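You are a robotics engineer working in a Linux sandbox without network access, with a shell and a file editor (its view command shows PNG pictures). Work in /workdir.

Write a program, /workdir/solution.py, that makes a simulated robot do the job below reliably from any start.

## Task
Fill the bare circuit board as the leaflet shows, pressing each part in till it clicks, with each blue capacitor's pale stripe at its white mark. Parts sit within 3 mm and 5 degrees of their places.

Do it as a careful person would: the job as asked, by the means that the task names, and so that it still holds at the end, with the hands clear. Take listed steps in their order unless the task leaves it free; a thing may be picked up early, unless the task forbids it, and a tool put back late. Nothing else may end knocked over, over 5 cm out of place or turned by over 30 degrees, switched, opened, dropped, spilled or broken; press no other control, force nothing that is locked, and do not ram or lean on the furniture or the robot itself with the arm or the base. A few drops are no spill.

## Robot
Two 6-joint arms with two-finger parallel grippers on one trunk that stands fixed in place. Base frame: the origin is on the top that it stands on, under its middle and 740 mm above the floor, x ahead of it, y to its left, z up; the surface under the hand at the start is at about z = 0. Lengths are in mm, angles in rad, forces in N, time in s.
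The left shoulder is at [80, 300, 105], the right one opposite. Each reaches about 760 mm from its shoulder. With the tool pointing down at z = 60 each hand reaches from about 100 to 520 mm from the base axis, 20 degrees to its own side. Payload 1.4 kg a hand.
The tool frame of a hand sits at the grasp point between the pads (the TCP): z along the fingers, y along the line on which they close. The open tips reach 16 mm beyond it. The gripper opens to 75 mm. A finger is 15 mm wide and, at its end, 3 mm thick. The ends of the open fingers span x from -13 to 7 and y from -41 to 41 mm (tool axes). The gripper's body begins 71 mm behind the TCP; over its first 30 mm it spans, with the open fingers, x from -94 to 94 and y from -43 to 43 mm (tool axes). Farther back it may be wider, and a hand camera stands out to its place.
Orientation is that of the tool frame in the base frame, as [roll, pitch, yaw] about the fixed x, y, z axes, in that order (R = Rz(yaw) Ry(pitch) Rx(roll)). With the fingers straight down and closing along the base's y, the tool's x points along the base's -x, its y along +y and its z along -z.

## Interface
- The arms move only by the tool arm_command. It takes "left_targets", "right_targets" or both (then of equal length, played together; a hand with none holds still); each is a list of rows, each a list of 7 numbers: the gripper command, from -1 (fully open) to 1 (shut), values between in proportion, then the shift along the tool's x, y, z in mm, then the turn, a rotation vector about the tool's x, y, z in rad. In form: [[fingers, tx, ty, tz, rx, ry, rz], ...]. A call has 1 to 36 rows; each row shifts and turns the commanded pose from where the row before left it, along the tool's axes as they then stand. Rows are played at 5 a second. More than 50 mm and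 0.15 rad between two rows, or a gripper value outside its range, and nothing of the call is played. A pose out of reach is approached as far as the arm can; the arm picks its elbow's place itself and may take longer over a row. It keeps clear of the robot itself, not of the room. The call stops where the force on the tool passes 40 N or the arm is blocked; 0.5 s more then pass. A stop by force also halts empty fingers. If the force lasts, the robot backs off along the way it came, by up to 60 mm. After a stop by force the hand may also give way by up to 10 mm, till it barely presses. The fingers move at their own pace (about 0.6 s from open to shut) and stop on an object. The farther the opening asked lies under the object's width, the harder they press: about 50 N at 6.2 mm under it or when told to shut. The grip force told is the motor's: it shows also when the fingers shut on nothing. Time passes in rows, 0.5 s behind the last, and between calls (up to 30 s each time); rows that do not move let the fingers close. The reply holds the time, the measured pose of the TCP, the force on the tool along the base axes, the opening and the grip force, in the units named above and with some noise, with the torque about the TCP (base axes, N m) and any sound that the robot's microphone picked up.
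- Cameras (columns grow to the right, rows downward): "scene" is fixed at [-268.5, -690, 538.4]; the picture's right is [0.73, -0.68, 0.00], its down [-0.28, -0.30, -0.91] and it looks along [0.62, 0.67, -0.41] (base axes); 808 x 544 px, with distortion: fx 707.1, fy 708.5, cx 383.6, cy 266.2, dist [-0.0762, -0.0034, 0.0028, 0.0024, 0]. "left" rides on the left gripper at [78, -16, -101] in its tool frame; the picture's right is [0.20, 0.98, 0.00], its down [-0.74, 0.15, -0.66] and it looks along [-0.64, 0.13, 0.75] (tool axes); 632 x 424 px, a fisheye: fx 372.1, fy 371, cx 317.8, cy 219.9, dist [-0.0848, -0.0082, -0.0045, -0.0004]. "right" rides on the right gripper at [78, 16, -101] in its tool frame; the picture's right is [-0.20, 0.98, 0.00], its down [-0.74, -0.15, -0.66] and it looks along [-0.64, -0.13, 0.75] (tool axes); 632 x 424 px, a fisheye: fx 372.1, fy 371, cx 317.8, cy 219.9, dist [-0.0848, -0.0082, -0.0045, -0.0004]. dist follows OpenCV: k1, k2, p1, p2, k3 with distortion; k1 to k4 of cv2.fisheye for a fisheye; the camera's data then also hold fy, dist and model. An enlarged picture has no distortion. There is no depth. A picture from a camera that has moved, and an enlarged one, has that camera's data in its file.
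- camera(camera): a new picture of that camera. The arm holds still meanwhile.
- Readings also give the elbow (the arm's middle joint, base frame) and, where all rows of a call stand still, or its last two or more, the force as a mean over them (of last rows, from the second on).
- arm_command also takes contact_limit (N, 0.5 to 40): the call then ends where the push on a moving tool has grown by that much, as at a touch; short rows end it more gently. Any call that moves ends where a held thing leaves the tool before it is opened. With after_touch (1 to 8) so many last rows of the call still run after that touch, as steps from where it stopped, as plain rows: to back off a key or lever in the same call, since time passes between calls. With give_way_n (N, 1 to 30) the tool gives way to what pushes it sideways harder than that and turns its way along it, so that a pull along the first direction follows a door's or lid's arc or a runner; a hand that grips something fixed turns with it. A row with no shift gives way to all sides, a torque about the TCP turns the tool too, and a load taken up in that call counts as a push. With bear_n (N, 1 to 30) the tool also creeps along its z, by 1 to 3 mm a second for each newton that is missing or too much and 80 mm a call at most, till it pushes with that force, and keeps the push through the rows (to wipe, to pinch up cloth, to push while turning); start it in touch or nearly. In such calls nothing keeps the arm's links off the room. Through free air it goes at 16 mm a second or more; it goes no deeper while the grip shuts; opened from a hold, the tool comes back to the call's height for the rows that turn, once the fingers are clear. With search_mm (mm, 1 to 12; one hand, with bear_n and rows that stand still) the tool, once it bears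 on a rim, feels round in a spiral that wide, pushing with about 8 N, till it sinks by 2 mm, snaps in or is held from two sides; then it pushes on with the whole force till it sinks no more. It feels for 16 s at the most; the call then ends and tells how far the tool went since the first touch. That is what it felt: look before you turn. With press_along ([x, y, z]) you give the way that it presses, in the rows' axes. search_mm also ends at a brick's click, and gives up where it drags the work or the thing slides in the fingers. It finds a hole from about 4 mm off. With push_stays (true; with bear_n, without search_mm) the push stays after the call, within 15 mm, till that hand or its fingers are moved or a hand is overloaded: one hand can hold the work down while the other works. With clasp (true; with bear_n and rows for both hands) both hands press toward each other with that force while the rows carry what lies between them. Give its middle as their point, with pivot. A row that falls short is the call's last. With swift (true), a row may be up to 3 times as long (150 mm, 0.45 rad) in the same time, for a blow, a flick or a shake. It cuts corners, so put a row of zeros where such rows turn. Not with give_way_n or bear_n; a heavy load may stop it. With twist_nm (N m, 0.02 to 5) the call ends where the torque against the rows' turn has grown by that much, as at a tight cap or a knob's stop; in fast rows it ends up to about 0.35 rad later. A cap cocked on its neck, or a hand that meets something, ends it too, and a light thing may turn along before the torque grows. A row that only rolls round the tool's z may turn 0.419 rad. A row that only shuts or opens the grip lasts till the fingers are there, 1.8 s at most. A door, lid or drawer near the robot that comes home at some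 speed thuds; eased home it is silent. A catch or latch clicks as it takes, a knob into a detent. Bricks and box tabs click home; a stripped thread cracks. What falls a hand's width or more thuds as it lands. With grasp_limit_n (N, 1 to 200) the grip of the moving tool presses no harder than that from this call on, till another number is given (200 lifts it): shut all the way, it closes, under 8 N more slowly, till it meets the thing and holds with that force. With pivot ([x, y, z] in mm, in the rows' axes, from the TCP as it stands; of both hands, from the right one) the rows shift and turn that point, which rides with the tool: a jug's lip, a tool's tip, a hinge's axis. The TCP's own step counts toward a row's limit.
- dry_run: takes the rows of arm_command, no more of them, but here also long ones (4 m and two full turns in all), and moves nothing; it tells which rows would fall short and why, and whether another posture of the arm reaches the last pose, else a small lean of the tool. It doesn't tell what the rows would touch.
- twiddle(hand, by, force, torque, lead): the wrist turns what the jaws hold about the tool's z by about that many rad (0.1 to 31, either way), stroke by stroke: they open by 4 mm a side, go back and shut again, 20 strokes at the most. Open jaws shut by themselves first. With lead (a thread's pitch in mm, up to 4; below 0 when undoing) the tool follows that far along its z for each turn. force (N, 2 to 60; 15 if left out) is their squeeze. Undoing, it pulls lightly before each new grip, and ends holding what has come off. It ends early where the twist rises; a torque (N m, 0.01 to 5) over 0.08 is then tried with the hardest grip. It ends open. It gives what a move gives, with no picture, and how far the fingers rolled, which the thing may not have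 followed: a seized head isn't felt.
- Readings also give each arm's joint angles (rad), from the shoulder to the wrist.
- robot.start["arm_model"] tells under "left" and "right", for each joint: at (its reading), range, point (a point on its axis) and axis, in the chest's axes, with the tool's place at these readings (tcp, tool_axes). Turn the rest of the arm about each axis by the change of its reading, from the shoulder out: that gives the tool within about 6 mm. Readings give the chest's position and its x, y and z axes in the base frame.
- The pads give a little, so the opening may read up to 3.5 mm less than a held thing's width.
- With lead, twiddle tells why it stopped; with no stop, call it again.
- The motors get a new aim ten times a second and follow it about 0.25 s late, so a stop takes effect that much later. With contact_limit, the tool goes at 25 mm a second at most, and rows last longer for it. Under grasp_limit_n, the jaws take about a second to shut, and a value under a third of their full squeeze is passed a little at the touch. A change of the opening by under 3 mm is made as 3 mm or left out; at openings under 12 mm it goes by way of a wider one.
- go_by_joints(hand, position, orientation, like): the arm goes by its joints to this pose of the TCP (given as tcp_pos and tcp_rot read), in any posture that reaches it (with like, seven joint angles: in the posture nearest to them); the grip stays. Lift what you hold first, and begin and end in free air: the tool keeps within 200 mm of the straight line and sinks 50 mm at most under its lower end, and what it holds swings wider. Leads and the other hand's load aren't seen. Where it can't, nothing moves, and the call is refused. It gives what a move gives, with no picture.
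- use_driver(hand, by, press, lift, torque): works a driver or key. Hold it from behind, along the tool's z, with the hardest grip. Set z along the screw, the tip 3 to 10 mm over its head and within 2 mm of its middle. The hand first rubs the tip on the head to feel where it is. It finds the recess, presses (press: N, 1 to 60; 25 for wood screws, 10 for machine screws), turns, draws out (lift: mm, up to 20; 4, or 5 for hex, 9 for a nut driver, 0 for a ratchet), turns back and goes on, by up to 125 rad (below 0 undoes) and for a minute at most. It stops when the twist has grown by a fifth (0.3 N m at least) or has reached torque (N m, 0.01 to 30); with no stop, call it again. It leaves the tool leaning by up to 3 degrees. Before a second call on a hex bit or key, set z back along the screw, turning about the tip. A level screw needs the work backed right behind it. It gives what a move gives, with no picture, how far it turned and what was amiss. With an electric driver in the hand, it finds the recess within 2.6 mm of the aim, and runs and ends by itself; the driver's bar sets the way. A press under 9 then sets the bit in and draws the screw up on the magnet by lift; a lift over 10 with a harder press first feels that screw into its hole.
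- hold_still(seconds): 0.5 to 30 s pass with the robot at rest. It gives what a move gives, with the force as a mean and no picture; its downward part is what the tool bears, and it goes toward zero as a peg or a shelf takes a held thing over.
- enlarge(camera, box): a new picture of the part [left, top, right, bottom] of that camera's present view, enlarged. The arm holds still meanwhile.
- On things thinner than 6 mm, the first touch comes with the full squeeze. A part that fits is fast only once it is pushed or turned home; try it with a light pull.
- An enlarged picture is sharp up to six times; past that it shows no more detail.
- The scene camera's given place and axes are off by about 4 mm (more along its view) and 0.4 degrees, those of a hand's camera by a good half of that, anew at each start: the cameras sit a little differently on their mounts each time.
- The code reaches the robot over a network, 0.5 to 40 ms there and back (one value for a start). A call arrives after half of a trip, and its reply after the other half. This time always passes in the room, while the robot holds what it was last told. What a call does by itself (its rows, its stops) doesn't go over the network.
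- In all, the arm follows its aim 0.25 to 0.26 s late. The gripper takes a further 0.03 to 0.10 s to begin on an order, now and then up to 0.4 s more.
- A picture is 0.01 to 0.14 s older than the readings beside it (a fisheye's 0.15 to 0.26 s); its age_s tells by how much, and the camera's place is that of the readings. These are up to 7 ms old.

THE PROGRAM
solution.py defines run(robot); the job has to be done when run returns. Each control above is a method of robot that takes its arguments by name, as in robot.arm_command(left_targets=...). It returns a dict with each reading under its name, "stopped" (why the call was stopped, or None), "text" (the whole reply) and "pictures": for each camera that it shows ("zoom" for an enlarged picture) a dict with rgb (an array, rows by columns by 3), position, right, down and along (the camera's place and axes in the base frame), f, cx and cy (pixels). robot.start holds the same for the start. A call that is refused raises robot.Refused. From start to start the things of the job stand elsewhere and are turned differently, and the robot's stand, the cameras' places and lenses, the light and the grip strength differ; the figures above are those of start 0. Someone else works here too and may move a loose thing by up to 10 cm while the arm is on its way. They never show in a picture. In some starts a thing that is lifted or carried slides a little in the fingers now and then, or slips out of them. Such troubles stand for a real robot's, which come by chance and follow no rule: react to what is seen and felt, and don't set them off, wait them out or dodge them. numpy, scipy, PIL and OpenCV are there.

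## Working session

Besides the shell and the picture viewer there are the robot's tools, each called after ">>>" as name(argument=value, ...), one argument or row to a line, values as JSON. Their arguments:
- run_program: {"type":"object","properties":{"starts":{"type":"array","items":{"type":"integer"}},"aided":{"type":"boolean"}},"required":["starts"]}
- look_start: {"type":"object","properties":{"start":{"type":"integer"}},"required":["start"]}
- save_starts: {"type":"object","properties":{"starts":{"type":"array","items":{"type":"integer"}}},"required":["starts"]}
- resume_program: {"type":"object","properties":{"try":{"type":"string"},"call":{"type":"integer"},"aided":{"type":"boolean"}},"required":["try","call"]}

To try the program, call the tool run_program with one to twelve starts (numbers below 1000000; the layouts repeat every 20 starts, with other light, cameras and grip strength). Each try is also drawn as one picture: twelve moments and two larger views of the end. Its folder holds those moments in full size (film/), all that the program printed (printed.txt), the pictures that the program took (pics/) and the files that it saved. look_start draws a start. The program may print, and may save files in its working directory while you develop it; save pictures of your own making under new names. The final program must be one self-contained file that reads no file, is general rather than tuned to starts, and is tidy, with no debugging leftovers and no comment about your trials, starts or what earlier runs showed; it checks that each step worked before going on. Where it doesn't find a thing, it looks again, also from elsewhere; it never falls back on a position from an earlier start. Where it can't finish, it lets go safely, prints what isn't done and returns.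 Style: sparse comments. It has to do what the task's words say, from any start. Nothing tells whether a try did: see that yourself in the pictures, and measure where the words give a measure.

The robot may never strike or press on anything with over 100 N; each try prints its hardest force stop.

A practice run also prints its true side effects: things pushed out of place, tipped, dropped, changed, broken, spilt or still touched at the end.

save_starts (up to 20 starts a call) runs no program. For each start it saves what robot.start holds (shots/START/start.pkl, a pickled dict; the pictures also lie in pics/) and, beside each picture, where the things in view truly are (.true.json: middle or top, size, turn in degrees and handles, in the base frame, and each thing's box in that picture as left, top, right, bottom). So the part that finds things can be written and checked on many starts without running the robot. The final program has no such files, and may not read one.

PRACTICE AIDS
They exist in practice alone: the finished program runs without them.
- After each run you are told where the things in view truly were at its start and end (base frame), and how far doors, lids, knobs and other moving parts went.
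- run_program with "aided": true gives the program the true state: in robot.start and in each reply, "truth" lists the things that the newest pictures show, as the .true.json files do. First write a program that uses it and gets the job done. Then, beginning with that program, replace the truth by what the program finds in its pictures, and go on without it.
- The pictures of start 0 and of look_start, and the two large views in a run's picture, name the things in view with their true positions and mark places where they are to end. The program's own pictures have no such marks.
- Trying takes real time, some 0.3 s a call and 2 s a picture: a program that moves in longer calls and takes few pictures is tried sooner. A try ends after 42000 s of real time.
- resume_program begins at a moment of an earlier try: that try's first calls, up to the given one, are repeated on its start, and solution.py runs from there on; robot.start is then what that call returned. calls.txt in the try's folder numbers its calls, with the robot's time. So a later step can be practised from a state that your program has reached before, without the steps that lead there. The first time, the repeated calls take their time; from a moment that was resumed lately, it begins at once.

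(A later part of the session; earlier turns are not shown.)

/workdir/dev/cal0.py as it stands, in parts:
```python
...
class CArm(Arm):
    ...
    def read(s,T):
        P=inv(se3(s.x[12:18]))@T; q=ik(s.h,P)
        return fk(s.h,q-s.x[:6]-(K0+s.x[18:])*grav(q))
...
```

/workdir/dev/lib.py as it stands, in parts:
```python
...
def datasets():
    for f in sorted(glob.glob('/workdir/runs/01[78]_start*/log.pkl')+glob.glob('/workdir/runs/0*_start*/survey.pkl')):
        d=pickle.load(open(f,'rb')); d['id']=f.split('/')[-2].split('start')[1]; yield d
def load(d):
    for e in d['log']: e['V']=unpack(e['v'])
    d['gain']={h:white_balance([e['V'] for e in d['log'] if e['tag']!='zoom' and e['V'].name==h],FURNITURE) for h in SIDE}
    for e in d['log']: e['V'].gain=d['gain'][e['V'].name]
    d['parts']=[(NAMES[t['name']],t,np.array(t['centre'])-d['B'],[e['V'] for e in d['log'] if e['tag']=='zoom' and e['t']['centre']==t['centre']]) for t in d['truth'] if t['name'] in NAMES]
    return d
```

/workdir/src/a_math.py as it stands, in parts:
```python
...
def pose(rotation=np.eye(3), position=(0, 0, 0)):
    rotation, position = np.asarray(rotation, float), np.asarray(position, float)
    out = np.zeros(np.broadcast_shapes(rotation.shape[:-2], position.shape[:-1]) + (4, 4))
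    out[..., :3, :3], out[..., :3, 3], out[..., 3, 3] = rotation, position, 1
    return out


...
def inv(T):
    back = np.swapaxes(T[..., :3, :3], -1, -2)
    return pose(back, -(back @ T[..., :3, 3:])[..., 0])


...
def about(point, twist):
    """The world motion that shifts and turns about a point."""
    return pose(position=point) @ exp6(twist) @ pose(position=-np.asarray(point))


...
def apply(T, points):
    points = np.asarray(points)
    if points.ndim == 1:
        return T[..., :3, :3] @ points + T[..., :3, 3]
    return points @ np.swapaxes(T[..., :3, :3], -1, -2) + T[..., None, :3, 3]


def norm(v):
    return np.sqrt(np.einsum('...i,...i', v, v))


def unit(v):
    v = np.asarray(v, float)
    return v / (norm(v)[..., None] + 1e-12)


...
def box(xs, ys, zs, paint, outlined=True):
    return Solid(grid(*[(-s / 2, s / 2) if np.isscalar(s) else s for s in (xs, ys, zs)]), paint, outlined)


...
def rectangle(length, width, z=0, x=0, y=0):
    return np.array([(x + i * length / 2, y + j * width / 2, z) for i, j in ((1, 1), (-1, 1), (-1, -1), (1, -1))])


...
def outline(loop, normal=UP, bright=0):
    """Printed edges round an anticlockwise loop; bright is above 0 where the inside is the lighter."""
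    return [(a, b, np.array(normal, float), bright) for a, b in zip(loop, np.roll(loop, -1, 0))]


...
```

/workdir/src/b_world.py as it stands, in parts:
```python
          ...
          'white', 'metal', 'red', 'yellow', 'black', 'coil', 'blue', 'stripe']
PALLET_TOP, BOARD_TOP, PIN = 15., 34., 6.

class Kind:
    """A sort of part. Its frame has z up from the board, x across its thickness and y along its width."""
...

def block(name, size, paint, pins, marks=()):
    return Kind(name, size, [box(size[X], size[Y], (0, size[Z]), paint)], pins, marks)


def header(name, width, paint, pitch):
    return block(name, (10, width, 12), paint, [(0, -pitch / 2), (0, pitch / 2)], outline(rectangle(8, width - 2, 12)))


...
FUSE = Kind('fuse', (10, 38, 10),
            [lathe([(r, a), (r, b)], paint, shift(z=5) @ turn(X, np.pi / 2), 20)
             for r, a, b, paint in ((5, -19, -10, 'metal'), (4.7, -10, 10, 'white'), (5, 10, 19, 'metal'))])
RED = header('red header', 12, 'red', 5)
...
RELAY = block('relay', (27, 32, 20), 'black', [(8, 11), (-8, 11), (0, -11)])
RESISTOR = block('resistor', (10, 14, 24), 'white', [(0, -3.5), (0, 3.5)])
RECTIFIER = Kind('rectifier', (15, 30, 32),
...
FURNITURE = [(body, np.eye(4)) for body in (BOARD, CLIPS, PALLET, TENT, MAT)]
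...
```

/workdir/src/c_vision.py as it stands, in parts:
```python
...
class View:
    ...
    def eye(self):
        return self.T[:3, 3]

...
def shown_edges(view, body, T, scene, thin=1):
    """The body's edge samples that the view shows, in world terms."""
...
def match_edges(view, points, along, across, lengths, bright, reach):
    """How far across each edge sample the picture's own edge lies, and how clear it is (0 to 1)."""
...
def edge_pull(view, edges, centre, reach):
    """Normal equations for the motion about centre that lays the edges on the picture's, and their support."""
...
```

```bash
cd /workdir && cat src/e_arm.py src/g_cell.py
```

```text
# ---------------------------------------------------------------- the arms

OPEN = 75.
SAG = np.array([0, .7, -1, 5, 5, 0]) * 1e-3
ERROR_SPREAD = np.r_[[.04] * 6, [2] * 3, [.005] * 3, 150, 150, 4, .01, .01, .2, [1e-3] * 3, 5e-3, 5e-3, 1e-3]
UNMODELLED = np.diag(np.repeat([.4, .0015], 3) ** 2)
ROOM = Body([lathe([(60, 0), (60, 75)], 'other', sides=10), box(60, 60, (0, 700), 'other'),
             box((780, 900), 2000, (0, 900), 'other'), box((0, 900), (580, 900), (0, 220), 'other')])


class Setback(Exception):
    """A step did not work out; the job looks again and goes on from what it then finds."""


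def weight_torques(q):
    upper = q[..., 1]
    fore = upper + q[..., 2] - np.pi / 2
    hand = fore + q[..., 3] - np.pi / 2
    wrist = -(.87 + .88 * np.cos(q[..., 4])) * np.sin(hand)
    elbow = wrist + 5.4 * np.cos(fore) + 1.6 * np.sin(fore)
    return np.stack([0 * upper, elbow + 9.1 * np.sin(upper), elbow, wrist, -.6 * np.sin(q[..., 4]) * np.cos(hand), 0 * upper], -1)


def between(A, B, step=20., swing=.1):
    """Poses along the straight line from A to B, without A."""
    spin = log6(inv(A) @ B)[3:]
    count = int(max(1, np.ceil(norm(B[:3, 3] - A[:3, 3]) / step), np.ceil(norm(spin) / swing)))
    share = np.arange(1, count + 1)[:, None] / count
    poses = A @ exp6(share * np.r_[0, 0, 0, spin])
    poses[:, :3, 3] = A[:3, 3] + share * (B[:3, 3] - A[:3, 3])
    return poses


def densify(path, step=40., swing=.135):
    """Joint positions along a path, without its start, close enough together to be rows."""
    out = []
    for a, b in zip(path, path[1:]):
        poses = forward(np.linspace(a, b, 13))
        count = np.ceil(12 * max(norm(np.diff(poses[:, :3, 3], axis=0)).max() / step,
                                 angle_between(poses[1:], poses[:-1]).max() / swing, 1e-3))
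        out += list(np.linspace(a, b, int(count) + 1)[1:])
    return np.array(out)


class Arm:
    """One arm: its readings, its calibration against the board, its moves and its camera."""

    def __init__(self, robot, name):
        self.robot, self.name, self.side, self.other = robot, name, SIDE[name], None
        self.foot = pose(position=np.array(robot.start['chest position']) + (60, 300 * self.side, 0))
        self.base = shift(-380) @ self.foot
        self.errors, self.doubt, self.sightings = np.zeros(24), np.diag(ERROR_SPREAD ** 2), []
        self.note(robot.start)
        self.aim, self.opening, self.load = self.q, OPEN, None
        picture = robot.start['pictures'][name]
        axes = Rotation.from_matrix(np.array([picture[k] for k in ('right', 'down', 'along')]).T).as_matrix()
        self.mount = inv(self.foot @ forward(self.q)) @ pose(axes, picture['position'])
        self.palm, self.palm_balls = palm(self.mount)
        self.wide = View(picture)

    def note(self, reply):
        j = reply[self.name + '_joint angles']
        q = np.array([-self.side * j[0], j[1], j[3], j[4], self.side * (j[5] - np.pi / 2), self.side * j[6]])
        miss = reply[self.name + '_tcp_pos'] - (self.foot @ forward(q))[:3, 3]
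        self.q = q + np.linalg.pinv(jacobian(q)[:3]) @ miss
        self.width, self.force = reply[self.name + '_width'], np.array(reply[self.name + '_contact_force'])

    # -- where things truly are

    def true_joints(self, q, errors):
        return q + errors[..., :6] + (SAG + errors[..., 18:]) * weight_torques(q)

    @property
    def stand(self):
        return self.base @ exp6(self.errors[12:18])

    def tool_at(self, q):
        return self.stand @ forward(self.true_joints(q, self.errors))

    @property
    def tool(self):
        return self.tool_at(self.q)

    def lens(self, errors=None):
        errors = self.errors if errors is None else errors
        return pose(position=errors[..., 6:9]) @ self.mount @ exp6(errors[..., 6:12] * [0, 0, 0, 1, 1, 1])

    def joints_for(self, T):
        true = backward(inv(self.stand) @ T)
        q = true - self.errors[:6]
        for _ in range(2):
            q = q + true - self.true_joints(q, self.errors)
        return q

    def camera_slopes(self, q):
        """The camera's poses at these joint readings, and how each calibration error moves them."""
        errors = self.errors + np.vstack([np.zeros(24), np.eye(24) * 1e-5])
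        cameras = self.base @ exp6(errors[:, 12:18]) @ forward(self.true_joints(q[:, None], errors)) @ self.lens(errors)
        return cameras[:, 0], np.swapaxes(twist_at(cameras[:, :1, :3, 3], cameras[:, 1:] @ inv(cameras[:, :1])), 1, 2) / 1e-5

    def learn(self, view, information):
        """Fit the joint offsets, the stand and the camera's mount to all the camera poses seen so far."""
        self.sightings.append((self.q, view.T, information @ np.linalg.inv(np.eye(6) + UNMODELLED @ information)))
        q, seen, weights = map(np.array, zip(*self.sightings))
        trust = np.ones(len(q))
        for step in range(4):
            cameras, slopes = self.camera_slopes(q)
            miss = twist_at(cameras[:, :3, 3], seen @ inv(cameras))
            if step > 1:
                trust = 1 / (1 + np.einsum('ni,nij,nj->n', miss, weights, miss) / 25)
            weighted = np.swapaxes(slopes, 1, 2) @ weights * trust[:, None, None]
            self.doubt = np.linalg.inv((weighted @ slopes).sum(0) + np.diag(ERROR_SPREAD ** -2))
            self.errors = self.errors + self.doubt @ ((weighted @ miss[..., None]).sum(0)[:, 0] - self.errors / ERROR_SPREAD ** 2)

    # -- what the arm takes up

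    def hand_bodies(self, T, opening):
        return [(FINGERS[s], T @ shift(y=s * opening / 2)) for s in (1, -1)] + [(self.palm, T)]

    def bodies(self, q=None, opening=None):
        *links, tool = (self.stand @ T for T in link_frames(self.true_joints(self.q if q is None else q, self.errors)))
        links[0] = links[0] @ shift(-20)
        return list(zip(LINKS, links)) + self.hand_bodies(tool, self.width if opening is None else opening)

    def carried(self):
        return [(self.load.kind.body, self.tool @ self.load.grip)] if self.load else []

    def hand_balls(self, opening):
        fingers = [(FINGER_POINTS + (0, opening / 2, 0)) * (1, s, 1) for s in (1, -1)]
        return np.concatenate(fingers + [self.palm_balls[:, :3]]), np.r_[np.zeros(2 * len(FINGER_POINTS)), self.palm_balls[:, 3]]

    def body_gap(self, q, scene, most=15.):
        """Room that the links have in the scene, and that the hand has from its own arm."""
        frames = link_frames(self.true_joints(q, self.errors))
        balls = np.concatenate([apply(self.stand @ T, points) for T, points in zip(frames, LINK_BALLS)], -2)
        gap = clearance(scene, balls, 52, most)
        points, radii = self.hand_balls(40)
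        for body, T in zip(LINKS[:2], (frames[0] @ shift(-20), frames[1])):
            gap = np.minimum(gap, clearance([(body, np.eye(4))], apply(inv(T) @ frames[-1], points[::3]), radii[::3] + 10, most))
        return gap

    def gap(self, q, scene, most=15.):
        points, radii = self.hand_balls(max(self.opening, self.width))
        if self.load:
            extra = apply(self.load.grip, self.load.kind.points)
            points, radii = np.concatenate([points, extra]), np.r_[radii, np.zeros(len(extra))]
        return np.minimum(clearance(scene, apply(self.tool_at(q), points), radii, most), self.body_gap(q, scene, most))

    # -- moving

    def play(self, qs, **options):
        """Send joint positions as rows; returns all that the replies said."""
        text = ''
        for at in range(0, len(qs), 36):
            poses = forward(np.array([self.aim, *qs[at:at + 36]]))
            rows = [[1 - 2 * self.opening / OPEN, *row] for row in log6(inv(poses[:-1]) @ poses[1:]).tolist()]
            reply = self.robot.arm_command(**{self.name + '_targets': rows}, **options)
            self.note(reply)
            self.other.note(reply)
            self.aim = self.q if reply['stopped'] else np.array(qs[at:at + 36][-1])
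            text += reply['text']
            if reply['stopped']:
                raise Setback(f"the {self.name} arm stopped: {reply['stopped']}")
        return text

    def follow(self, path, step=40.):
        qs = list(densify([self.aim, *path], step))
        last = [self.aim, *qs][-2]
        return self.play(qs[:-1] + [.35 * last + .65 * qs[-1], .08 * last + .92 * qs[-1], qs[-1], qs[-1]])

    def glide(self, T, step=15.):
        """Go in a straight line."""
        path = self.joints_for(between(self.tool_at(self.aim), T, step))
        if slack(path).min() < 0:
            raise Setback(f'the {self.name} arm cannot go that way')
        return self.follow(path)

    def set_opening(self, opening, **options):
        self.opening = float(np.clip(opening, 0, OPEN))
        return self.play([self.aim] * 5, **options)

    def route(self, goal, scene, margin=14.):
        """Joint positions to pass on a free way to the goal, or None."""
        ends = self.gap(np.array([self.q, goal]), scene, margin)

        def free(a, b):
            qs = densify([a, b], 14, .09)
            places = self.tool_at(qs)[:, :3, 3]
            allowed = [gap - 1 + .15 * norm(places - self.tool_at(q)[:3, 3]) for gap, q in zip(ends, (self.q, goal))]
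            return (self.gap(qs, scene, margin) >= np.minimum(np.minimum(*allowed), margin - 1)).all()

        def raised(q):
            T = self.tool_at(q)
            options = [q, *self.joints_for(np.array([shift(z=50) @ T, T @ shift(z=-50)])),
                       q - (0, .15, .05, 0, 0, 0), q - (0, .35, .15, 0, 0, 0), q - (0, .6, .1, 0, 0, 0)]
            return [o for o in options if slack(o) > 0 or o is q]

        def length(path):
            return norm(np.diff([self.q, *path], axis=0) * (1, 1, 1, .5, .4, .3)).sum()

        known = {}

        def passable(path):
            for a, b in zip([self.q, *path], path):
                key = a.tobytes() + b.tobytes()
                if key not in known:
                    known[key] = np.array_equal(a, b) or free(a, b)
                if not known[key]:
                    return False
            return True

        pairs = sorted(([a, b, goal] for a in raised(self.q) for b in raised(goal)), key=length)
        detours = (self.q + goal) / 2 + RANDOM.normal(0, 1, (200, 6)) * (.4, .4, .4, .4, .4, .6) - (0, .3, .1, 0, 0, 0)
        detours = detours[slack(detours) > .05]
        detours = detours[self.gap(detours, scene, margin) >= margin][:12]
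        longer = sorted(([a, via, b, goal] for a, b, _ in pairs for via in detours), key=length)
        return next(filter(passable, pairs + longer), None)

    def travel(self, goal, scene):
        path = self.route(goal, scene)
        if path is None:
            raise Setback(f'the {self.name} arm has no free way')
        self.follow([q for q, before in zip(path, [None, *path]) if q is not before and q is not self.q])

    def settle(self, T, point=np.zeros(3), within=.7, tries=5):
        """Work against the joints' friction till a point of the tool is where the pose T has it."""
        goal = self.joints_for(T)
        for _ in range(tries):
            if norm(apply(self.tool, point) - apply(T, point)) < within and angle_between(self.tool, T) < .015:
                break
            self.play([self.aim + .75 * (goal - self.q)] * 2)
        return norm(apply(self.tool, point) - apply(T, point))

    # -- looking

    def outlooks(self, targets, distance, elevation, count=4000):
        """Joint positions that show a target above the fingers, with the direction that each looks from."""
        around, up = RANDOM.uniform(0, 2 * np.pi, count), np.radians(RANDOM.uniform(*elevation, count))
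        targets = np.atleast_2d(targets)[RANDOM.integers(len(np.atleast_2d(targets)), size=count)]
        cameras = (pose(position=targets) @ turn(Z, around) @ turn(Y, np.pi / 2 + up) @ shift(z=-RANDOM.uniform(*distance, count))
                   @ turn(Z, RANDOM.uniform(-np.pi, np.pi, count)) @ turn(Y, RANDOM.uniform(-.25, .25, count))
                   @ turn(X, -RANDOM.uniform(.28, .38, count)))
        q = self.joints_for(cameras @ inv(self.lens()))
        keep = slack(q) > .08
        return q[keep], cameras[keep]

    def look(self, point=None, radius=None):
        """A wide picture, or an enlarged one of a ball."""
        camera = self.tool @ self.lens()
        if point is None:
            picture = self.robot.camera(camera=self.name)['pictures'][self.name]
        else:
            local = apply(inv(camera), point)
            centre, half = self.wide.project_local(local), np.clip(self.wide.focus[0] * radius / norm(local), 40, 200)
            centre = np.clip(centre, half / 2, self.wide.size - half / 2)
            bounds = np.r_[np.maximum(centre - half, 0), np.minimum(centre + half, self.wide.size - 1)]
            picture = self.robot.enlarge(camera=self.name, box=[int(v) for v in bounds])['pictures']['zoom']
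        view = View(picture, camera, self.hand_bodies(inv(self.lens()), self.width)[:2] + [(RAILS, inv(self.lens()))],
                    self.bodies()[:2] + self.other.bodies())
        slopes = self.camera_slopes(self.q[None])[1][0]
        view.sureness = np.linalg.inv(slopes @ self.doubt @ slopes.T + 2 * UNMODELLED)
        view.name = self.name
        return view


# ---------------------------------------------------------------- finding the parts

SEARCH_AREA = grid(np.arange(-270., 251, 20), np.arange(-420., 421, 20), [12.])


class Part:
    def __init__(self, kind, T):
        self.kind, self.T, self.grip = kind, T, None


class Cell:
    """What is known of the work place, and the looking that it comes from."""

    def __init__(self, robot):
        self.robot = robot
        self.arms = [Arm(robot, name) for name in SIDE]
        self.arms[0].other, self.arms[1].other = self.arms[::-1]
        self.loose, self.seated = [], []
        self.surveyed = False

    def things(self, without=None):
        return FURNITURE + [(part.kind.body, part.T) for part in self.loose + self.seated if part is not without]

    def fixed(self, arm):
        return [(ROOM, arm.stand @ inv(arm.foot))]

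    def obstacles(self, arm, without=None):
        unseen = [] if self.surveyed else [(Body([box(1400, 1400, (0, 75), 'other')]), np.eye(4))]
        return self.things(without) + self.fixed(arm) + unseen + arm.other.bodies() + arm.other.carried()

    def park(self, arm):
        goal = np.array([.12 * arm.side, -.05, 1.45, 1., 0, 0])
        if np.abs(arm.aim - goal).max() > .02:
            arm.travel(goal, self.obstacles(arm))

    def visit(self, arm, choices, margin=25.):
        """Go to the first of these joint positions that has room and a free way; returns its index."""
        scene = self.obstacles(arm)
        for at in range(0, min(len(choices), 400), 20):
            for index in at + np.flatnonzero(arm.gap(choices[at:at + 20], scene, margin) >= margin)[:2]:
                if arm.route(choices[index], scene) is not None:
                    arm.travel(choices[index], scene)
                    return index
        return None

    def sight(self, arm):
        """Take a wide picture and add it to the arm's calibration."""
        view = arm.look()
        agreed = anchor(view, self.things() + arm.carried() + arm.other.carried())
        if agreed and agreed[1] > 150:
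            arm.learn(view, agreed[0])
        return view

    def calibrate(self, arm):
        """Look at the board from different postures till the arm's errors are known."""
        centre, views = BOARD_TOP * UP, []
        for attempt in range(16):
            found = len(arm.sightings)
            if found >= 7:
                return views
            if found:
                qs, cameras = arm.outlooks(centre, (190, 290), (42, 85))
                slopes = arm.camera_slopes(qs[:250])[1] * np.repeat([1, 250], 3)[:, None]
                order = np.argsort(-np.einsum('nij,jk,nik->n', slopes, arm.doubt, slopes) * (1 if found > 1 else -1))
            else:
                qs, cameras = arm.outlooks(centre + RANDOM.normal(0, 20 * attempt, 3) * (1, 1, 0), (290, 340), (55, 85))
                order = np.argsort(arm.tool_at(qs)[:, X, 3] - arm.tool_at(qs)[:, Z, 3])
            if self.visit(arm, qs[order], 30 if found > 2 else 50) is None:
                continue
            view = arm.look()
            strength, view.T = find_board(view, *((40, range(-8, 9, 2)) if found else (200, range(-30, 31, 3))))
            view.sureness = np.diag(np.repeat([15, .05], 3) ** -2.)
            agreed = strength > .3 and anchor(view, self.things(), (6, 5, 4, 3, 3, 2, 2, 1.2, .8, .6))
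            if agreed:
                arm.learn(view, agreed[0])
                views.append(view)
                if not arm.other.sightings:
                    arm.other.base = arm.stand @ inv(arm.foot) @ arm.other.foot
        raise Setback(f'the {arm.name} hand did not find the board')

    def covered(self, arm, cameras, points):
        """Which of the points each camera pose shows well, clear of the hand's own fingers."""
        local = apply(inv(cameras), points)
        pixels = arm.wide.project_local(local)
        steep = (cameras[:, None, Z, 3] - points[:, Z]) > .6 * norm(local)
        fingertip = arm.wide.project_local(apply(inv(arm.lens()), TIP * UP))
        clear = pixels[..., 1] < fingertip[1] - 25 + .55 * np.maximum(np.abs(pixels[..., 0] - fingertip[0]) - 15 - 1.4 * arm.width, 0)
        return arm.wide.holds(pixels, 15) & clear & steep & (norm(local) < 380)

    def scan(self, arm, points, times=2):
        """Wide pictures that between them show the points so many times."""
        qs, cameras = arm.outlooks(points, (200, 320), (50, 88), 3000)
        keep = arm.gap(qs, self.obstacles(arm), 25) >= 25
        qs, shown = qs[keep], self.covered(arm, cameras[keep], points)
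        wanted, views = times * shown.any(0).astype(float), []
        while len(qs) and (shown @ wanted).max() > min(12, .1 * len(points)):
            order = np.argsort(-(shown @ wanted))
            index = self.visit(arm, qs[order])
            if index is None:
                break
            views.append(self.sight(arm))
            wanted = np.maximum(wanted - shown[order[index]], 0)
            keep = norm(arm.tool_at(qs)[:, :3, 3] - arm.tool[:3, 3]) > 40
            qs, shown = qs[keep], shown[keep]
        return views

    def close_up(self, arm, point, radius, before, without=None):
        """An enlarged picture of a place, from a direction unlike those of the views before."""
        qs, cameras = arm.outlooks(point, (175, 250), (38, 72))
        if not len(qs):
            return None
        directions = unit(cameras[:, :3, 3] - point)
        alike = np.max([directions @ unit(view.eye - point) for view in before] + [0 * qs[:, 0]], 0)
        order = np.argsort(3 * alike + .25 * np.abs(qs - arm.q).max(1))[:300]
        blockers = [(TENT, np.eye(4)), (BOARD, np.eye(4))] + self.things(without)[len(FURNITURE):]
        order = [i for i in order[:120] if in_sight(blockers, cameras[i, :3, 3], point[None], 12)[0]
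                 and in_sight(arm.bodies(qs[i])[:2], cameras[i, :3, 3], point[None])[0]]
        if self.visit(arm, qs[order], 20) is None:
            return None
        return arm.look(point, radius)
```

View /workdir/a.png

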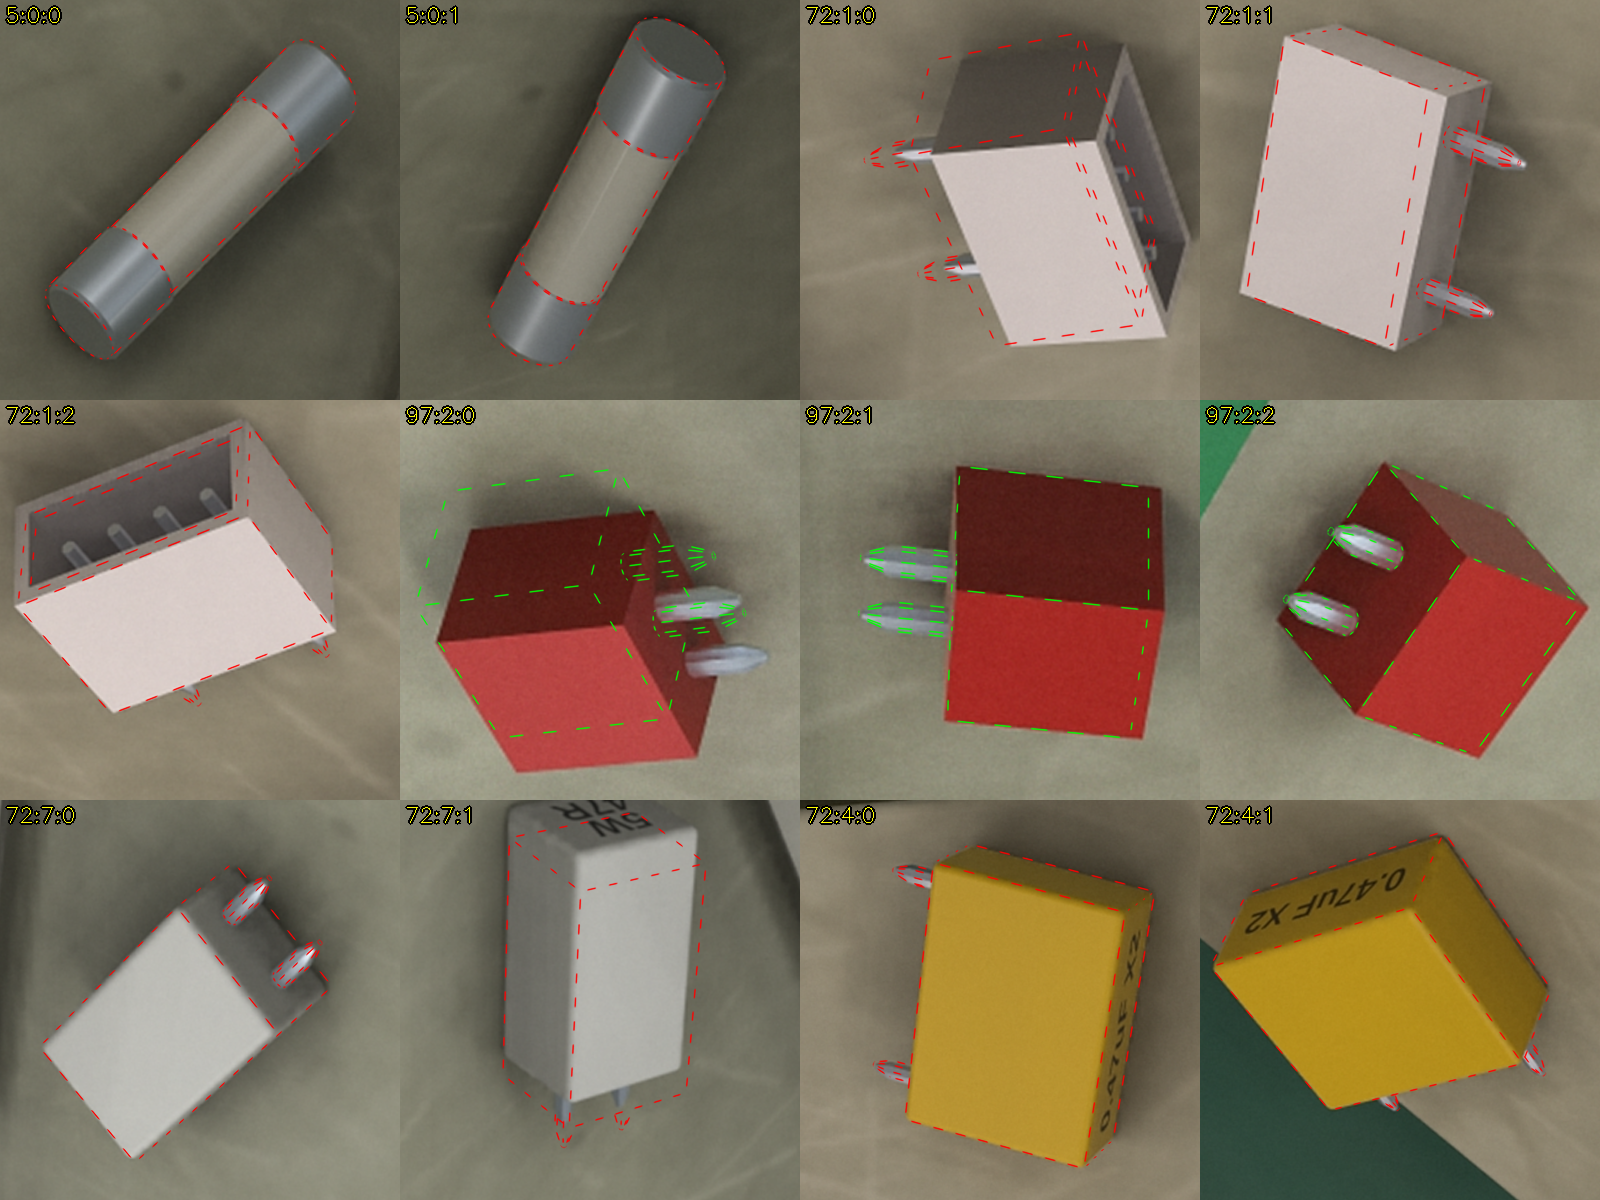

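```bash
cd /workdir && cat dev/lib.py dev/fitall.py dev/show.py dev/collect.py; python3 -c "
import json;d=json.load(open('shots/0/pics/000_scene.true.json'));print(json.dumps(d)[:2500])" 2>/dev/null || ls shots/0 shots/0/pics
```

```text
import glob,pickle,time,sys,os,json
exec(''.join(open(f).read() for f in sorted(glob.glob('/workdir/src/*.py'))))
np.set_printoptions(precision=2,suppress=True,linewidth=170)
def draw(view,items,scene=(),k=1,img=None,col=(255,0,255)):
    im=cv2.resize(view.rgb,None,fx=k,fy=k,interpolation=cv2.INTER_CUBIC) if img is None else img
    for body,T in items:
        p,al,ac,ln,br=shown_edges(view,body,T,list(scene))
        if not len(p): continue
        a=(view.project(p-al*ln[:,None]*.22)+.5)*k-.5; b=(view.project(p+al*ln[:,None]*.22)+.5)*k-.5
        for u,v in zip(a,b): cv2.line(im,tuple(np.int32(u*16)),tuple(np.int32(v*16)),col,1,cv2.LINE_AA,4)
    return im
def sheet(ims,cols,path='/workdir/a.png',size=None):
    if size: ims=[cv2.resize(i,None,fx=size/max(i.shape[:2]),fy=size/max(i.shape[:2]),interpolation=cv2.INTER_AREA) for i in ims]
    H=max(i.shape[0] for i in ims); W=max(i.shape[1] for i in ims); out=np.zeros((H*-(-len(ims)//cols),W*cols,3),np.uint8)
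    for n,i in enumerate(ims): out[n//cols*H:n//cols*H+i.shape[0],n%cols*W:n%cols*W+i.shape[1]]=i
    cv2.imwrite(path,out[...,::-1])
def label(im,s):
    im=np.ascontiguousarray(im); cv2.putText(im,s,(5,22),0,.7,(0,0,0),4); cv2.putText(im,s,(5,22),0,.7,(255,255,0),1); return im
MOUNT0={'left':exp6([78.22,-16.54,-100.32,-.5991,-.4891,1.3027]),'right':exp6([78.15,16.23,-100.26,-.5132,-.6329,1.6892])}
def old_view(d,e):
    B=d['B'].copy(); B[2,3]=0; v=e['v']; h=v['h']
    V=View(dict(rgb=v['rgb'],f=v['f'],fy=v['fy'],cx=v['cx'],cy=v['cy'],model=v['model'],dist=v['d']),inv(B)@v['T'])
    tool=V.T@inv(shift(*d['x'][h][6:9])@MOUNT0[h]@exp6([0,0,0,*d['x'][h][9:12]]))
    tool=inv(V.T)@tool; V.riding=[(FINGERS[s],tool@shift(y=s*v['w']/2)) for s in(1,-1)]+[(palm(MOUNT0[h])[0],tool)]
    return V
def unpack(p):
    V=View(dict(rgb=p['rgb'],f=p['focus'][0],fy=p['focus'][1],cx=p['middle'][0],cy=p['middle'][1],model='fisheye' if p['bend'] is not None else None,dist=p['bend']),p['T'])
    V.sureness=p['sureness']; V.name=p['name']; other='left' if V.name=='right' else 'right'
    V.riding=list(zip([FINGERS[1],FINGERS[-1],RAILS],p['riding'])); V.standing=list(zip(LINKS[:2]+LINKS+[FINGERS[1],FINGERS[-1],PALM[other]],p['standing']))
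    return V
PALM={h:palm(MOUNT0[h])[0] for h in SIDE}
NAMES={'cartridge fuse':FUSE,'white header':WHITE,'red header':RED,'film capacitor':FILM,'power relay':RELAY,'cement resistor':RESISTOR,'finned rectifier':RECTIFIER,'ring choke':CHOKE,'electrolytic capacitor':CAPACITOR}
def datasets():
    for f in sorted(glob.glob('/workdir/runs/01[78]_start*/log.pkl')+glob.glob('/workdir/runs/0*_start*/survey.pkl')):
        d=pickle.load(open(f,'rb')); d['id']=f.split('/')[-2].split('start')[1]; yield d
def load(d):
    for e in d['log']: e['V']=unpack(e['v'])
    d['gain']={h:white_balance([e['V'] for e in d['log'] if e['tag']!='zoom' and e['V'].name==h],FURNITURE) for h in SIDE}
    for e in d['log']: e['V'].gain=d['gain'][e['V'].name]
    d['parts']=[(NAMES[t['name']],t,np.array(t['centre'])-d['B'],[e['V'] for e in d['log'] if e['tag']=='zoom' and e['t']['centre']==t['centre']]) for t in d['truth'] if t['name'] in NAMES]
    return d
exec(open('/workdir/dev/lib.py').read())
cv2.setNumThreads(1)
only=sys.argv[1:]; out={}; ims=[]
for d in map(load,datasets()):
    for n,(k,t,c,vs) in enumerate(d['parts']):
        if not vs or only and not any(o in k.name for o in only): continue
        t0=time.process_time(); p=c+RANDOM.normal(0,2,3); clues=[Clues(v,FURNITURE,p) for v in vs]; f=recognise(k,clues,FURNITURE,p)
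        mid=apply(f.T,k.body.centre); tilt=np.degrees(np.arccos(f.T[2,2])); bad=norm(mid-c)>2 or (k is not FUSE and abs(tilt-t['tilt'])>3)
        out[d['id'],n]=f.T,f.each,bad
        S=f"{d['id']} {n} {k.name[:9]}"
        if bad or f.lead<10 or f.edges<.5 or f.colour<.3 or only: print(S,len(vs),mid-c,round(tilt),t['tilt'],'e%.2f c%.2f lead %.0f t%.1f'%(f.edges,f.colour,f.lead,time.process_time()-t0),'BAD'*int(bad))
pickle.dump(out,open('/workdir/dev/fits%s.pkl'%''.join(only),'wb'))
exec(open('/workdir/dev/lib.py').read())
# show.py size cols id:n:view ...
F=pickle.load(open('/workdir/dev/fits.pkl','rb')); D={d['id']:d for d in datasets()}; ims=[]; size=int(sys.argv[1])
for a in sys.argv[3:]:
    i,n,*vi=a.split(':'); d=D[i]
    if 'parts' not in d: load(d)
    k,t,c,vs=d['parts'][int(n)]; T,each,_=F[i,int(n)]
    for j in (map(int,vi[0]) if vi else range(len(vs))):
        V=vs[j]; m=apply(each[j],k.body.centre); u=V.project(m); r=V.scale(m)*k.body.radius*1.05; z=size/2/r
        W=View(dict(rgb=cv2.warpAffine(V.rgb,np.array([[z,0,size/2-z*u[0]],[0,z,size/2-z*u[1]]]),(size,size),flags=cv2.INTER_CUBIC),f=V.focus[0]*z,cx=(V.middle[0]-u[0])*z+size/2,cy=(V.middle[1]-u[1])*z+size/2),V.T)
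        if k in(RELAY,CHOKE,CAPACITOR,RECTIFIER): W.rgb=(255*(W.rgb/255.)**.6).astype(np.uint8)
        ims.append(label(draw(W,[(k.body,each[j])],col=(0,255,0) if k in (RED,CAPACITOR) else (255,0,0)),f'{i}:{n}:{j}'))
sheet(ims,int(sys.argv[2]))

import pickle,time
def pack(v): return dict(rgb=v.rgb,T=v.T,focus=v.focus,middle=v.middle,bend=v.bend,sureness=v.sureness,name=v.name,riding=[T for b,T in v.riding],standing=[T for b,T in v.standing])
def run(robot):
    np.set_printoptions(precision=2,suppress=True,linewidth=170); cv2.setNumThreads(1)
    th=robot.start['truth']; th=th['things'] if isinstance(th,dict) else th
    B=np.array([t for t in th if t['name']=='bare board'][0]['centre'][:2]+[0]); log=[]
    c=Cell(robot)
    for a in c.arms: a.follow([a.q-(0,.15,.05,0,0,0)]); a.set_opening(0)
    for a in c.arms: c.park(a); print((a.q-a.aim)*1e3)
    for a in c.arms:
        log+=[dict(tag='cal',v=pack(v)) for v in c.calibrate(a)]
        log+=[dict(tag='scan',v=pack(v)) for v in c.scan(a,SEARCH_AREA[SEARCH_AREA[:,1]*a.side>-30])]
        for t in [t for t in th if t['size'][0]<60 and (t['centre'][1]>0)==(a.side>0)]:
            vs=[]
            for k in range(3):
                v=c.close_up(a,np.array(t['centre'])-B,max(t['size'])*.5+22,vs)
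                if v is None: print('no view',t['name'],t['centre']); break
                vs.append(v); log.append(dict(tag='zoom',t=t,v=pack(v)))
        c.park(a)
        q,seen,W=map(np.array,zip(*a.sightings)); cam=a.camera_slopes(q)[0]; m=twist_at(cam[:,:3,3],seen@inv(cam))
        print(a.name,len(q),np.degrees(a.errors[:6]),a.errors[6:9],np.sqrt((m**2).mean(0))*np.repeat([1,1e3],3),round(time.process_time()))
    pickle.dump(dict(B=B,log=log,truth=th,arms={a.name:dict(errors=a.errors,base=a.base,mount=a.mount,sightings=a.sightings) for a in c.arms}),open('log.pkl','wb'))
{"time_s": 0.0, "things": [{"name": "cartridge fuse", "centre": [470.0, -222.0, 20.0], "size": [38.0, 10.0, 10.0], "yaw": 106.0, "tilt": 0, "foot_top_z": [15.0, 25.0], "box": [528, 359, 557, 374]}, {"name": "white header", "centre": [179.0, 164.0, 20.0], "size": [20.0, 10.0, 18.0], "yaw": -83.0, "tilt": 90, "foot_top_z": [15.0, 25.0], "box": [205, 332, 222, 345]}, {"name": "red header", "centre": [153.0, -103.0, 9.0], "size": [12.0, 10.0, 18.0], "yaw": -90.0, "tilt": 180, "foot_top_z": [0.0, 19.0], "box": [303, 423, 316, 441]}, {"name": "film capacitor", "centre": [316.0, 172.0, 21.0], "size": [26.0, 11.0, 26.0], "yaw": 111.0, "tilt": 90, "foot_top_z": [15.0, 26.0], "box": [276, 300, 296, 314]}, {"name": "film capacitor", "centre": [314.0, -300.0, 21.0], "size": [26.0, 11.0, 26.0], "yaw": -101.0, "tilt": 90, "foot_top_z": [15.0, 26.0], "box": [503, 428, 533, 453]}, {"name": "power relay", "centre": [214.0, 109.0, 29.0], "size": [32.0, 27.0, 26.0], "yaw": 132.0, "tilt": 90, "foot_top_z": [15.0, 42.0], "box": [240, 328, 266, 350]}, {"name": "cement resistor", "centre": [211.0, -85.0, 20.0], "size": [14.0, 10.0, 30.0], "yaw": 135.0, "tilt": 90, "foot_top_z": [15.0, 25.0], "box": [330, 389, 343, 407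]}, {"name": "cement resistor", "centre": [140.0, 126.0, 5.0], "size": [14.0, 10.0, 30.0], "yaw": 166.0, "tilt": 90, "foot_top_z": [0.0, 10.0], "box": [199, 358, 214, 375]}, {"name": "finned rectifier", "centre": [263.0, 37.0, 23.0], "size": [30.0, 15.0, 38.0], "yaw": -13.0, "tilt": 90, "foot_top_z": [15.0, 30.0], "box": [296, 337, 325, 358]}, {"name": "ring choke", "centre": [462.0, -33.0, 25.0], "size": [34.0, 22.0, 41.0], "yaw": -112.0, "tilt": 97, "foot_top_z": [11.0, 38.0]}, {"name": "electrolytic capacitor", "centre": [408.0, 144.0, 31.0], "size": [32.0, 32.0, 56.0], "yaw": 47.0, "tilt": 90, "foot_top_z": [14.0, 48.0], "box": [322, 280, 356, 300]}, {"name": "electrolytic capacitor", "centre": [474.0, 65.0, 31.0], "size": [32.0, 32.0, 56.0], "yaw": 9.0, "tilt": 90, "foot_top_z": [11.0, 51.0], "box": [384, 281, 409, 304]}, {"name": "electrolytic capacitor", "centre": [472.0, -164.0, 31.0], "size": [32.0, 32.0, 56.0], "yaw": -116.0, "tilt": 90, "foot_top_z": [15.0, 48.0], "box": [488, 331, 529, 358]}, {"name": "electrolytic capacitor", "centre": [465.0, -339.0, 31.0], "size": [32.0, 32.0, 56.0], "yaw": -137.0, "tilt": 90, "foot_top_z": [14.0, 48.0], "box": [591, 382, 639, 410]}, {"name": "bare board", "centre": [353.0, -70.0, 38.0], "size": [190.0, 130.0, 14.0], 
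```

```bash
cd /workdir && cat > dev/dims.py <<'E'
exec(open('/workdir/dev/lib.py').read())
cv2.setNumThreads(1)
F=pickle.load(open('/workdir/dev/fits.pkl','rb')); acc={}
def fields(k,p):
    x,y,z=p.T; sx,sy,h=k.size; f=np.zeros((len(p),3,5)); body=z>-.01
    pin=(z<.01)&(np.min(norm(p[:,None,:2]-k.pins),1)<1.1 if len(k.pins) else False)
    b=body&~pin
    f[:,0,0]=b*x/sx; f[:,1,1]=b*y/sy; f[:,2,2]=b*z/h; f[:,2,3]=pin*(z<-3)*-1
    if len(k.pins):
        near=k.pins[np.argmin(norm(p[:,None,:2]-k.pins),1)]; f[:,:2,4]=pin[:,None]*(p[:,:2]-near)/1.8
    return f
for d in map(load,datasets()):
    for n,(k,t,c,vs) in enumerate(d['parts']):
        if (d['id'],n) not in F: continue
        T,each,bad=F[d['id'],n]
        if k is not FUSE and abs(np.degrees(np.arccos(T[2,2]))-t['tilt'])>5: continue
        for V in vs:
            best=None
            for T0 in (T,pose(position=c-apply(T,k.body.centre))@T):
                T1=T0; ray=unit(c-V.eye)
                for reach in (3,3,2,2,1.5,1,1,.7,.5):
                    E=shown_edges(V,k.body,T1,FURNITURE); m=apply(T1,k.body.centre)
                    H,g,s=edge_pull(V,E,m,reach); r=np.r_[ray,0,0,0]
                    T1=about(m,np.linalg.solve(H+np.diag(np.repeat([.1,100],3))+1e4*np.outer(r,r),g+1e4*r*(ray@(c-m))))@T1
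                if best is None or s>best[0]: best=s,T1
            s,T1=best; E=shown_edges(V,k.body,T1,FURNITURE); m=apply(T1,k.body.centre)
            off,clear,px=match_edges(V,*E,1.2); w=clear*E[3]/(1+(off/.8)**2)**2
            f=np.einsum('ni,nij->nj',E[2]@T1[:3,:3],fields(k,apply(inv(T1),E[0])))
            A=np.c_[E[2],np.cross(E[0]-m,E[2]),f]; H=(A.T*w)@A; g=(A.T*w)@off; H[:6,:6]+=1e5*np.outer(r,r)+1e-3*np.eye(6)
            K=H[6:,:6]@np.linalg.inv(H[:6,:6]); a=acc.setdefault(k.name,[np.eye(5)*.01,np.zeros(5),[],[]])
            a[0]+=H[6:,6:]-K@H[:6,6:]; a[1]+=g[6:]-K@g[:6]; a[2].append(s); e=m-c; a[3].append(norm(e-ray*(e@ray)))
for k,a in acc.items(): print(k,len(a[2]),np.linalg.solve(a[0],a[1]),'support',np.round(np.mean(a[2]),2),'lateral',np.percentile(a[3],[50,90,100]))
E
OMP_NUM_THREADS=1 python3 dev/dims.py
```

```text
fuse 18 [ 0.35 -0.23  0.24  0.    0.  ] support 0.38 lateral [1.73 2.53 2.67]
white header 9 [ 0.08  0.06  0.9  -0.62  0.01] support 0.59 lateral [1.06 2.35 3.09]
red header 15 [ 0.07  0.04  0.67 -0.46 -0.05] support 0.56 lateral [1.12 1.93 2.45]
film capacitor 36 [-0.23 -0.23 -0.32 -0.22 -0.05] support 0.55 lateral [1.29 1.81 1.99]
relay 18 [-0.24 -0.32 -0.25 -0.2   0.14] support 0.52 lateral [1.35 1.87 2.77]
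resistor 34 [-0.34 -0.27  0.35 -0.28  0.01] support 0.54 lateral [1.49 2.59 5.31]
rectifier 18 [ 0.04 -0.01 -0.09 -0.26 -0.04] support 0.52 lateral [0.98 1.41 2.67]
choke 18 [ 0.    0.05  0.03 -0.09 -0.09] support 0.35 lateral [1.09 1.74 1.83]
capacitor 69 [ 0.04 -0.02 -0.33 -0.29 -0.07] support 0.53 lateral [1.87 5.86 7.5 ]
```

```bash
cd /workdir && python3 - <<'E'
import json,glob,collections
D=collections.defaultdict(collections.Counter)
for f in glob.glob('shots/*/pics/000_scene.true.json'):
    for t in json.load(open(f))['things']:
        if t['size'][0]<60 and t['tilt'] in(0,180): D[t['name']][(t['tilt'],tuple(t['size']),t['centre'][2],tuple(t['foot_top_z']))]+=1
for k,v in D.items():
    if 'nest' not in k: print(k,dict(v))
E
```

```text
cartridge fuse {(0, (38.0, 10.0, 10.0), 20.0, (15.0, 25.0)): 16}
electrolytic capacitor {(0, (32.0, 32.0, 56.0), 45.0, (17.0, 73.0)): 4}
power relay {(0, (32.0, 27.0, 26.0), 28.0, (15.0, 41.0)): 9}
film capacitor {(0, (26.0, 11.0, 26.0), 30.0, (17.0, 43.0)): 1, (180, (26.0, 11.0, 26.0), 13.0, (0.0, 26.0)): 2}
red header {(180, (12.0, 10.0, 18.0), 9.0, (0.0, 19.0)): 1}
```

```bash
cd /workdir && python3 - <<'E'
s=open('src/b_world.py').read()
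s=s.replace("15., 34., 6.","15., 34., 5.5")
s=s.replace('''def block(name, size, paint, pins, marks=()):
    return Kind(name, size, [box(size[X], size[Y], (0, size[Z]), paint)], pins, marks)
''','''def block(name, size, paint, pins, marks=(), bevel=.15):
    return Kind(name, size, [box(size[X] - 2 * bevel, size[Y] - 2 * bevel, (bevel, size[Z] - bevel), paint)], pins, marks)
''')
s=s.replace("block(name, (10, width, 12), paint, [(0, -pitch / 2), (0, pitch / 2)], outline(rectangle(8, width - 2, 12)))","block(name, (10, width, 13), paint, [(0, -pitch / 2), (0, pitch / 2)], outline(rectangle(7.6, width - 2.4, 13)), 0)")
s=s.replace("(10, 14, 24)","(10, 14, 25)")
s=s.replace("((5, -19, -10, 'metal'), (4.7, -10, 10, 'white'), (5, 10, 19, 'metal'))","((5.15, -19, -10, 'metal'), (4.85, -10, 10, 'white'), (5.15, 10, 19, 'metal'))")
open('src/b_world.py','w').write(s)
E
OMP_NUM_THREADS=1 python3 dev/fitall.py | cut -c1-100; python3 dev/show.py 400 4 5:10 5:11 72:12 72:10 5:9 72:9:01 97:9:01  
```

```text
5 0 fuse 3 [0.93 0.29 2.2 ] 84 0 e0.41 c0.64 lead inf t0.5 BAD
5 2 red heade 3 [0.29 1.26 2.03] 90 90 e0.76 c0.69 lead 111 t0.8 BAD
5 4 film capa 3 [-0.33 -0.12  1.25] 90 90 e0.47 c0.74 lead 71 t0.7 
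5 6 resistor 3 [0.4  1.51 1.43] 91 90 e0.57 c0.50 lead 70 t0.7 BAD
5 9 choke 3 [-0.43  1.06 -0.99] 101 101 e0.34 c0.48 lead 415 t0.9 
5 11 capacitor 3 [-0.54 -1.26  0.55] 90 90 e0.46 c0.74 lead 51 t1.4 
5 12 capacitor 3 [ 0.04 -0.03  0.22] 91 90 e0.34 c0.77 lead 86 t1.3 
121 0 fuse 3 [0.81 0.2  1.42] 67 0 e0.47 c0.57 lead inf t0.4 
121 1 white hea 3 [ 1.02 -1.53  2.09] 90 90 e0.56 c0.67 lead 23 t0.6 BAD
121 4 film capa 3 [ 0.91  0.58 -4.34] 1 180 e0.80 c0.76 lead 1 t0.6 BAD
121 5 relay 3 [ 0.62 -0.65  0.29] 1 0 e0.48 c0.62 lead 38 t1.1 
121 6 resistor 3 [ 0.25 -0.62  1.29] 92 90 e0.36 c0.49 lead 30 t0.6 
121 7 resistor 3 [-0.75 -1.25  1.85] 41 39 e0.62 c0.70 lead 76 t0.6 BAD
121 8 rectifier 3 [ 0.97 -0.15 -0.3 ] 85 85 e0.49 c0.76 lead 521 t1.2 
121 9 choke 3 [-0.78 -0.46  1.24] 97 97 e0.30 c0.52 lead 484 t0.8 
121 10 capacitor 3 [-0.7  -0.03  5.8 ] 0 0 e0.32 c0.32 lead 67 t1.4 BAD
121 11 capacitor 3 [0.52 0.19 0.21] 90 90 e0.49 c0.73 lead 94 t1.3 
121 12 capacitor 3 [ 0.18 -0.25 -0.01] 0 0 e0.53 c0.20 lead 117 t1.3 
121 13 capacitor 3 [ 0.09 -6.28  0.07] 90 90 e0.44 c0.80 lead 32 t1.3 BAD
28 0 fuse 3 [ 0.25 -0.8   2.55] 123 0 e0.36 c0.46 lead inf t0.4 BAD
28 4 relay 3 [-0.09 -1.92 -0.76] 90 90 e0.60 c0.35 lead 112 t1.1 BAD
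28 5 resistor 1 [-0.11 -2.95 -0.46] 91 90 e0.69 c0.33 lead 13 t0.2 BAD
28 7 rectifier 3 [ 1.12 -0.14  1.14] 129 129 e0.41 c0.39 lead 1 t1.2 
28 8 choke 3 [0.23 0.56 1.76] 115 115 e0.26 c0.53 lead 324 t0.8 
28 9 capacitor 3 [-1.61  0.59  2.41] 90 90 e0.55 c0.67 lead 83 t1.3 BAD
28 10 capacitor 3 [ 0.03  0.61 -0.05] 0 0 e0.50 c0.06 lead 98 t1.3 
28 11 capacitor 3 [ 0.75 -0.09  1.32] 90 90 e0.43 c0.70 lead 15 t1.3 
28 12 capacitor 3 [0.39 2.42 1.91] 90 90 e0.44 c0.73 lead 20 t1.2 BAD
50 0 fuse 3 [ 0.05 -0.19  2.37] 74 0 e0.55 c0.54 lead inf t0.4 BAD
50 1 white hea 3 [0.9  0.92 1.68] 90 90 e0.72 c0.60 lead 90 t0.6 BAD
50 6 resistor 3 [-0.02 -0.53  1.06] 91 90 e0.49 c0.55 lead 23 t0.6 
50 9 choke 3 [ 7.    0.96 -4.57] 20 97 e0.23 c0.24 lead 7 t0.9 BAD
50 10 capacitor 3 [1.15 0.49 1.28] 90 90 e0.46 c0.71 lead 170 t1.2 
50 11 capacitor 3 [ 5.48 -5.93 -0.61] 94 90 e0.28 c0.65 lead 10 t1.3 BAD
50 12 capacitor 3 [4.42 3.97 0.34] 90 90 e0.42 c0.57 lead 19 t1.3 BAD
72 0 fuse 3 [0.89 0.08 0.88] 99 0 e0.50 c0.62 lead inf t0.5 
72 1 white hea 3 [1.4  0.35 1.56] 90 90 e0.61 c0.42 lead 131 t0.6 BAD
72 2 red heade 3 [-0.1  -0.24  2.  ] 90 90 e0.78 c0.62 lead 107 t0.7 BAD
72 5 relay 3 [-2.98 -0.34  3.33] 159 21 e0.45 c0.79 lead 2 t1.1 BAD
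72 7 resistor 3 [-0.75  1.05  1.98] 90 90 e0.48 c0.38 lead 54 t0.7 BAD
72 8 rectifier 3 [ 4.8  -3.93  1.38] 90 90 e0.48 c0.75 lead 220 t1.3 BAD
72 9 choke 3 [ 1.25 -0.08 -0.04] 98 97 e0.27 c0.62 lead 477 t0.9 
72 10 capacitor 3 [-0.34  0.82  0.13] 90 90 e0.59 c0.76 lead 9 t1.3 
72 12 capacitor 3 [0.49 0.24 0.51] 90 90 e0.49 c0.69 lead 21 t1.3 
72 13 capacitor 3 [-0.48 -0.73  0.63] 90 90 e0.49 c0.72 lead 4 t1.3 
97 0 fuse 3 [0.13 0.33 1.38] 97 0 e0.49 c0.52 lead inf t0.5 
97 2 red heade 3 [0.32 0.88 1.93] 90 90 e0.62 c0.55 lead 68 t0.8 BAD
97 5 relay 3 [-0.39 -1.23  1.  ] 90 90 e0.61 c0.27 lead 171 t1.0 
97 6 resistor 3 [-0.07  0.33  2.16] 91 90 e0.53 c0.60 lead 70 t0.6 BAD
97 9 choke 3 [-0.66  0.41  0.44] 98 97 e0.28 c0.41 lead 414 t0.9 
97 12 capacitor 3 [ 2.82 -5.93  0.56] 90 90 e0.45 c0.72 lead 26 t1.3 BAD
97 13 capacitor 3 [0.9  0.53 0.76] 90 90 e0.41 c0.68 lead 1 t1.3 
```

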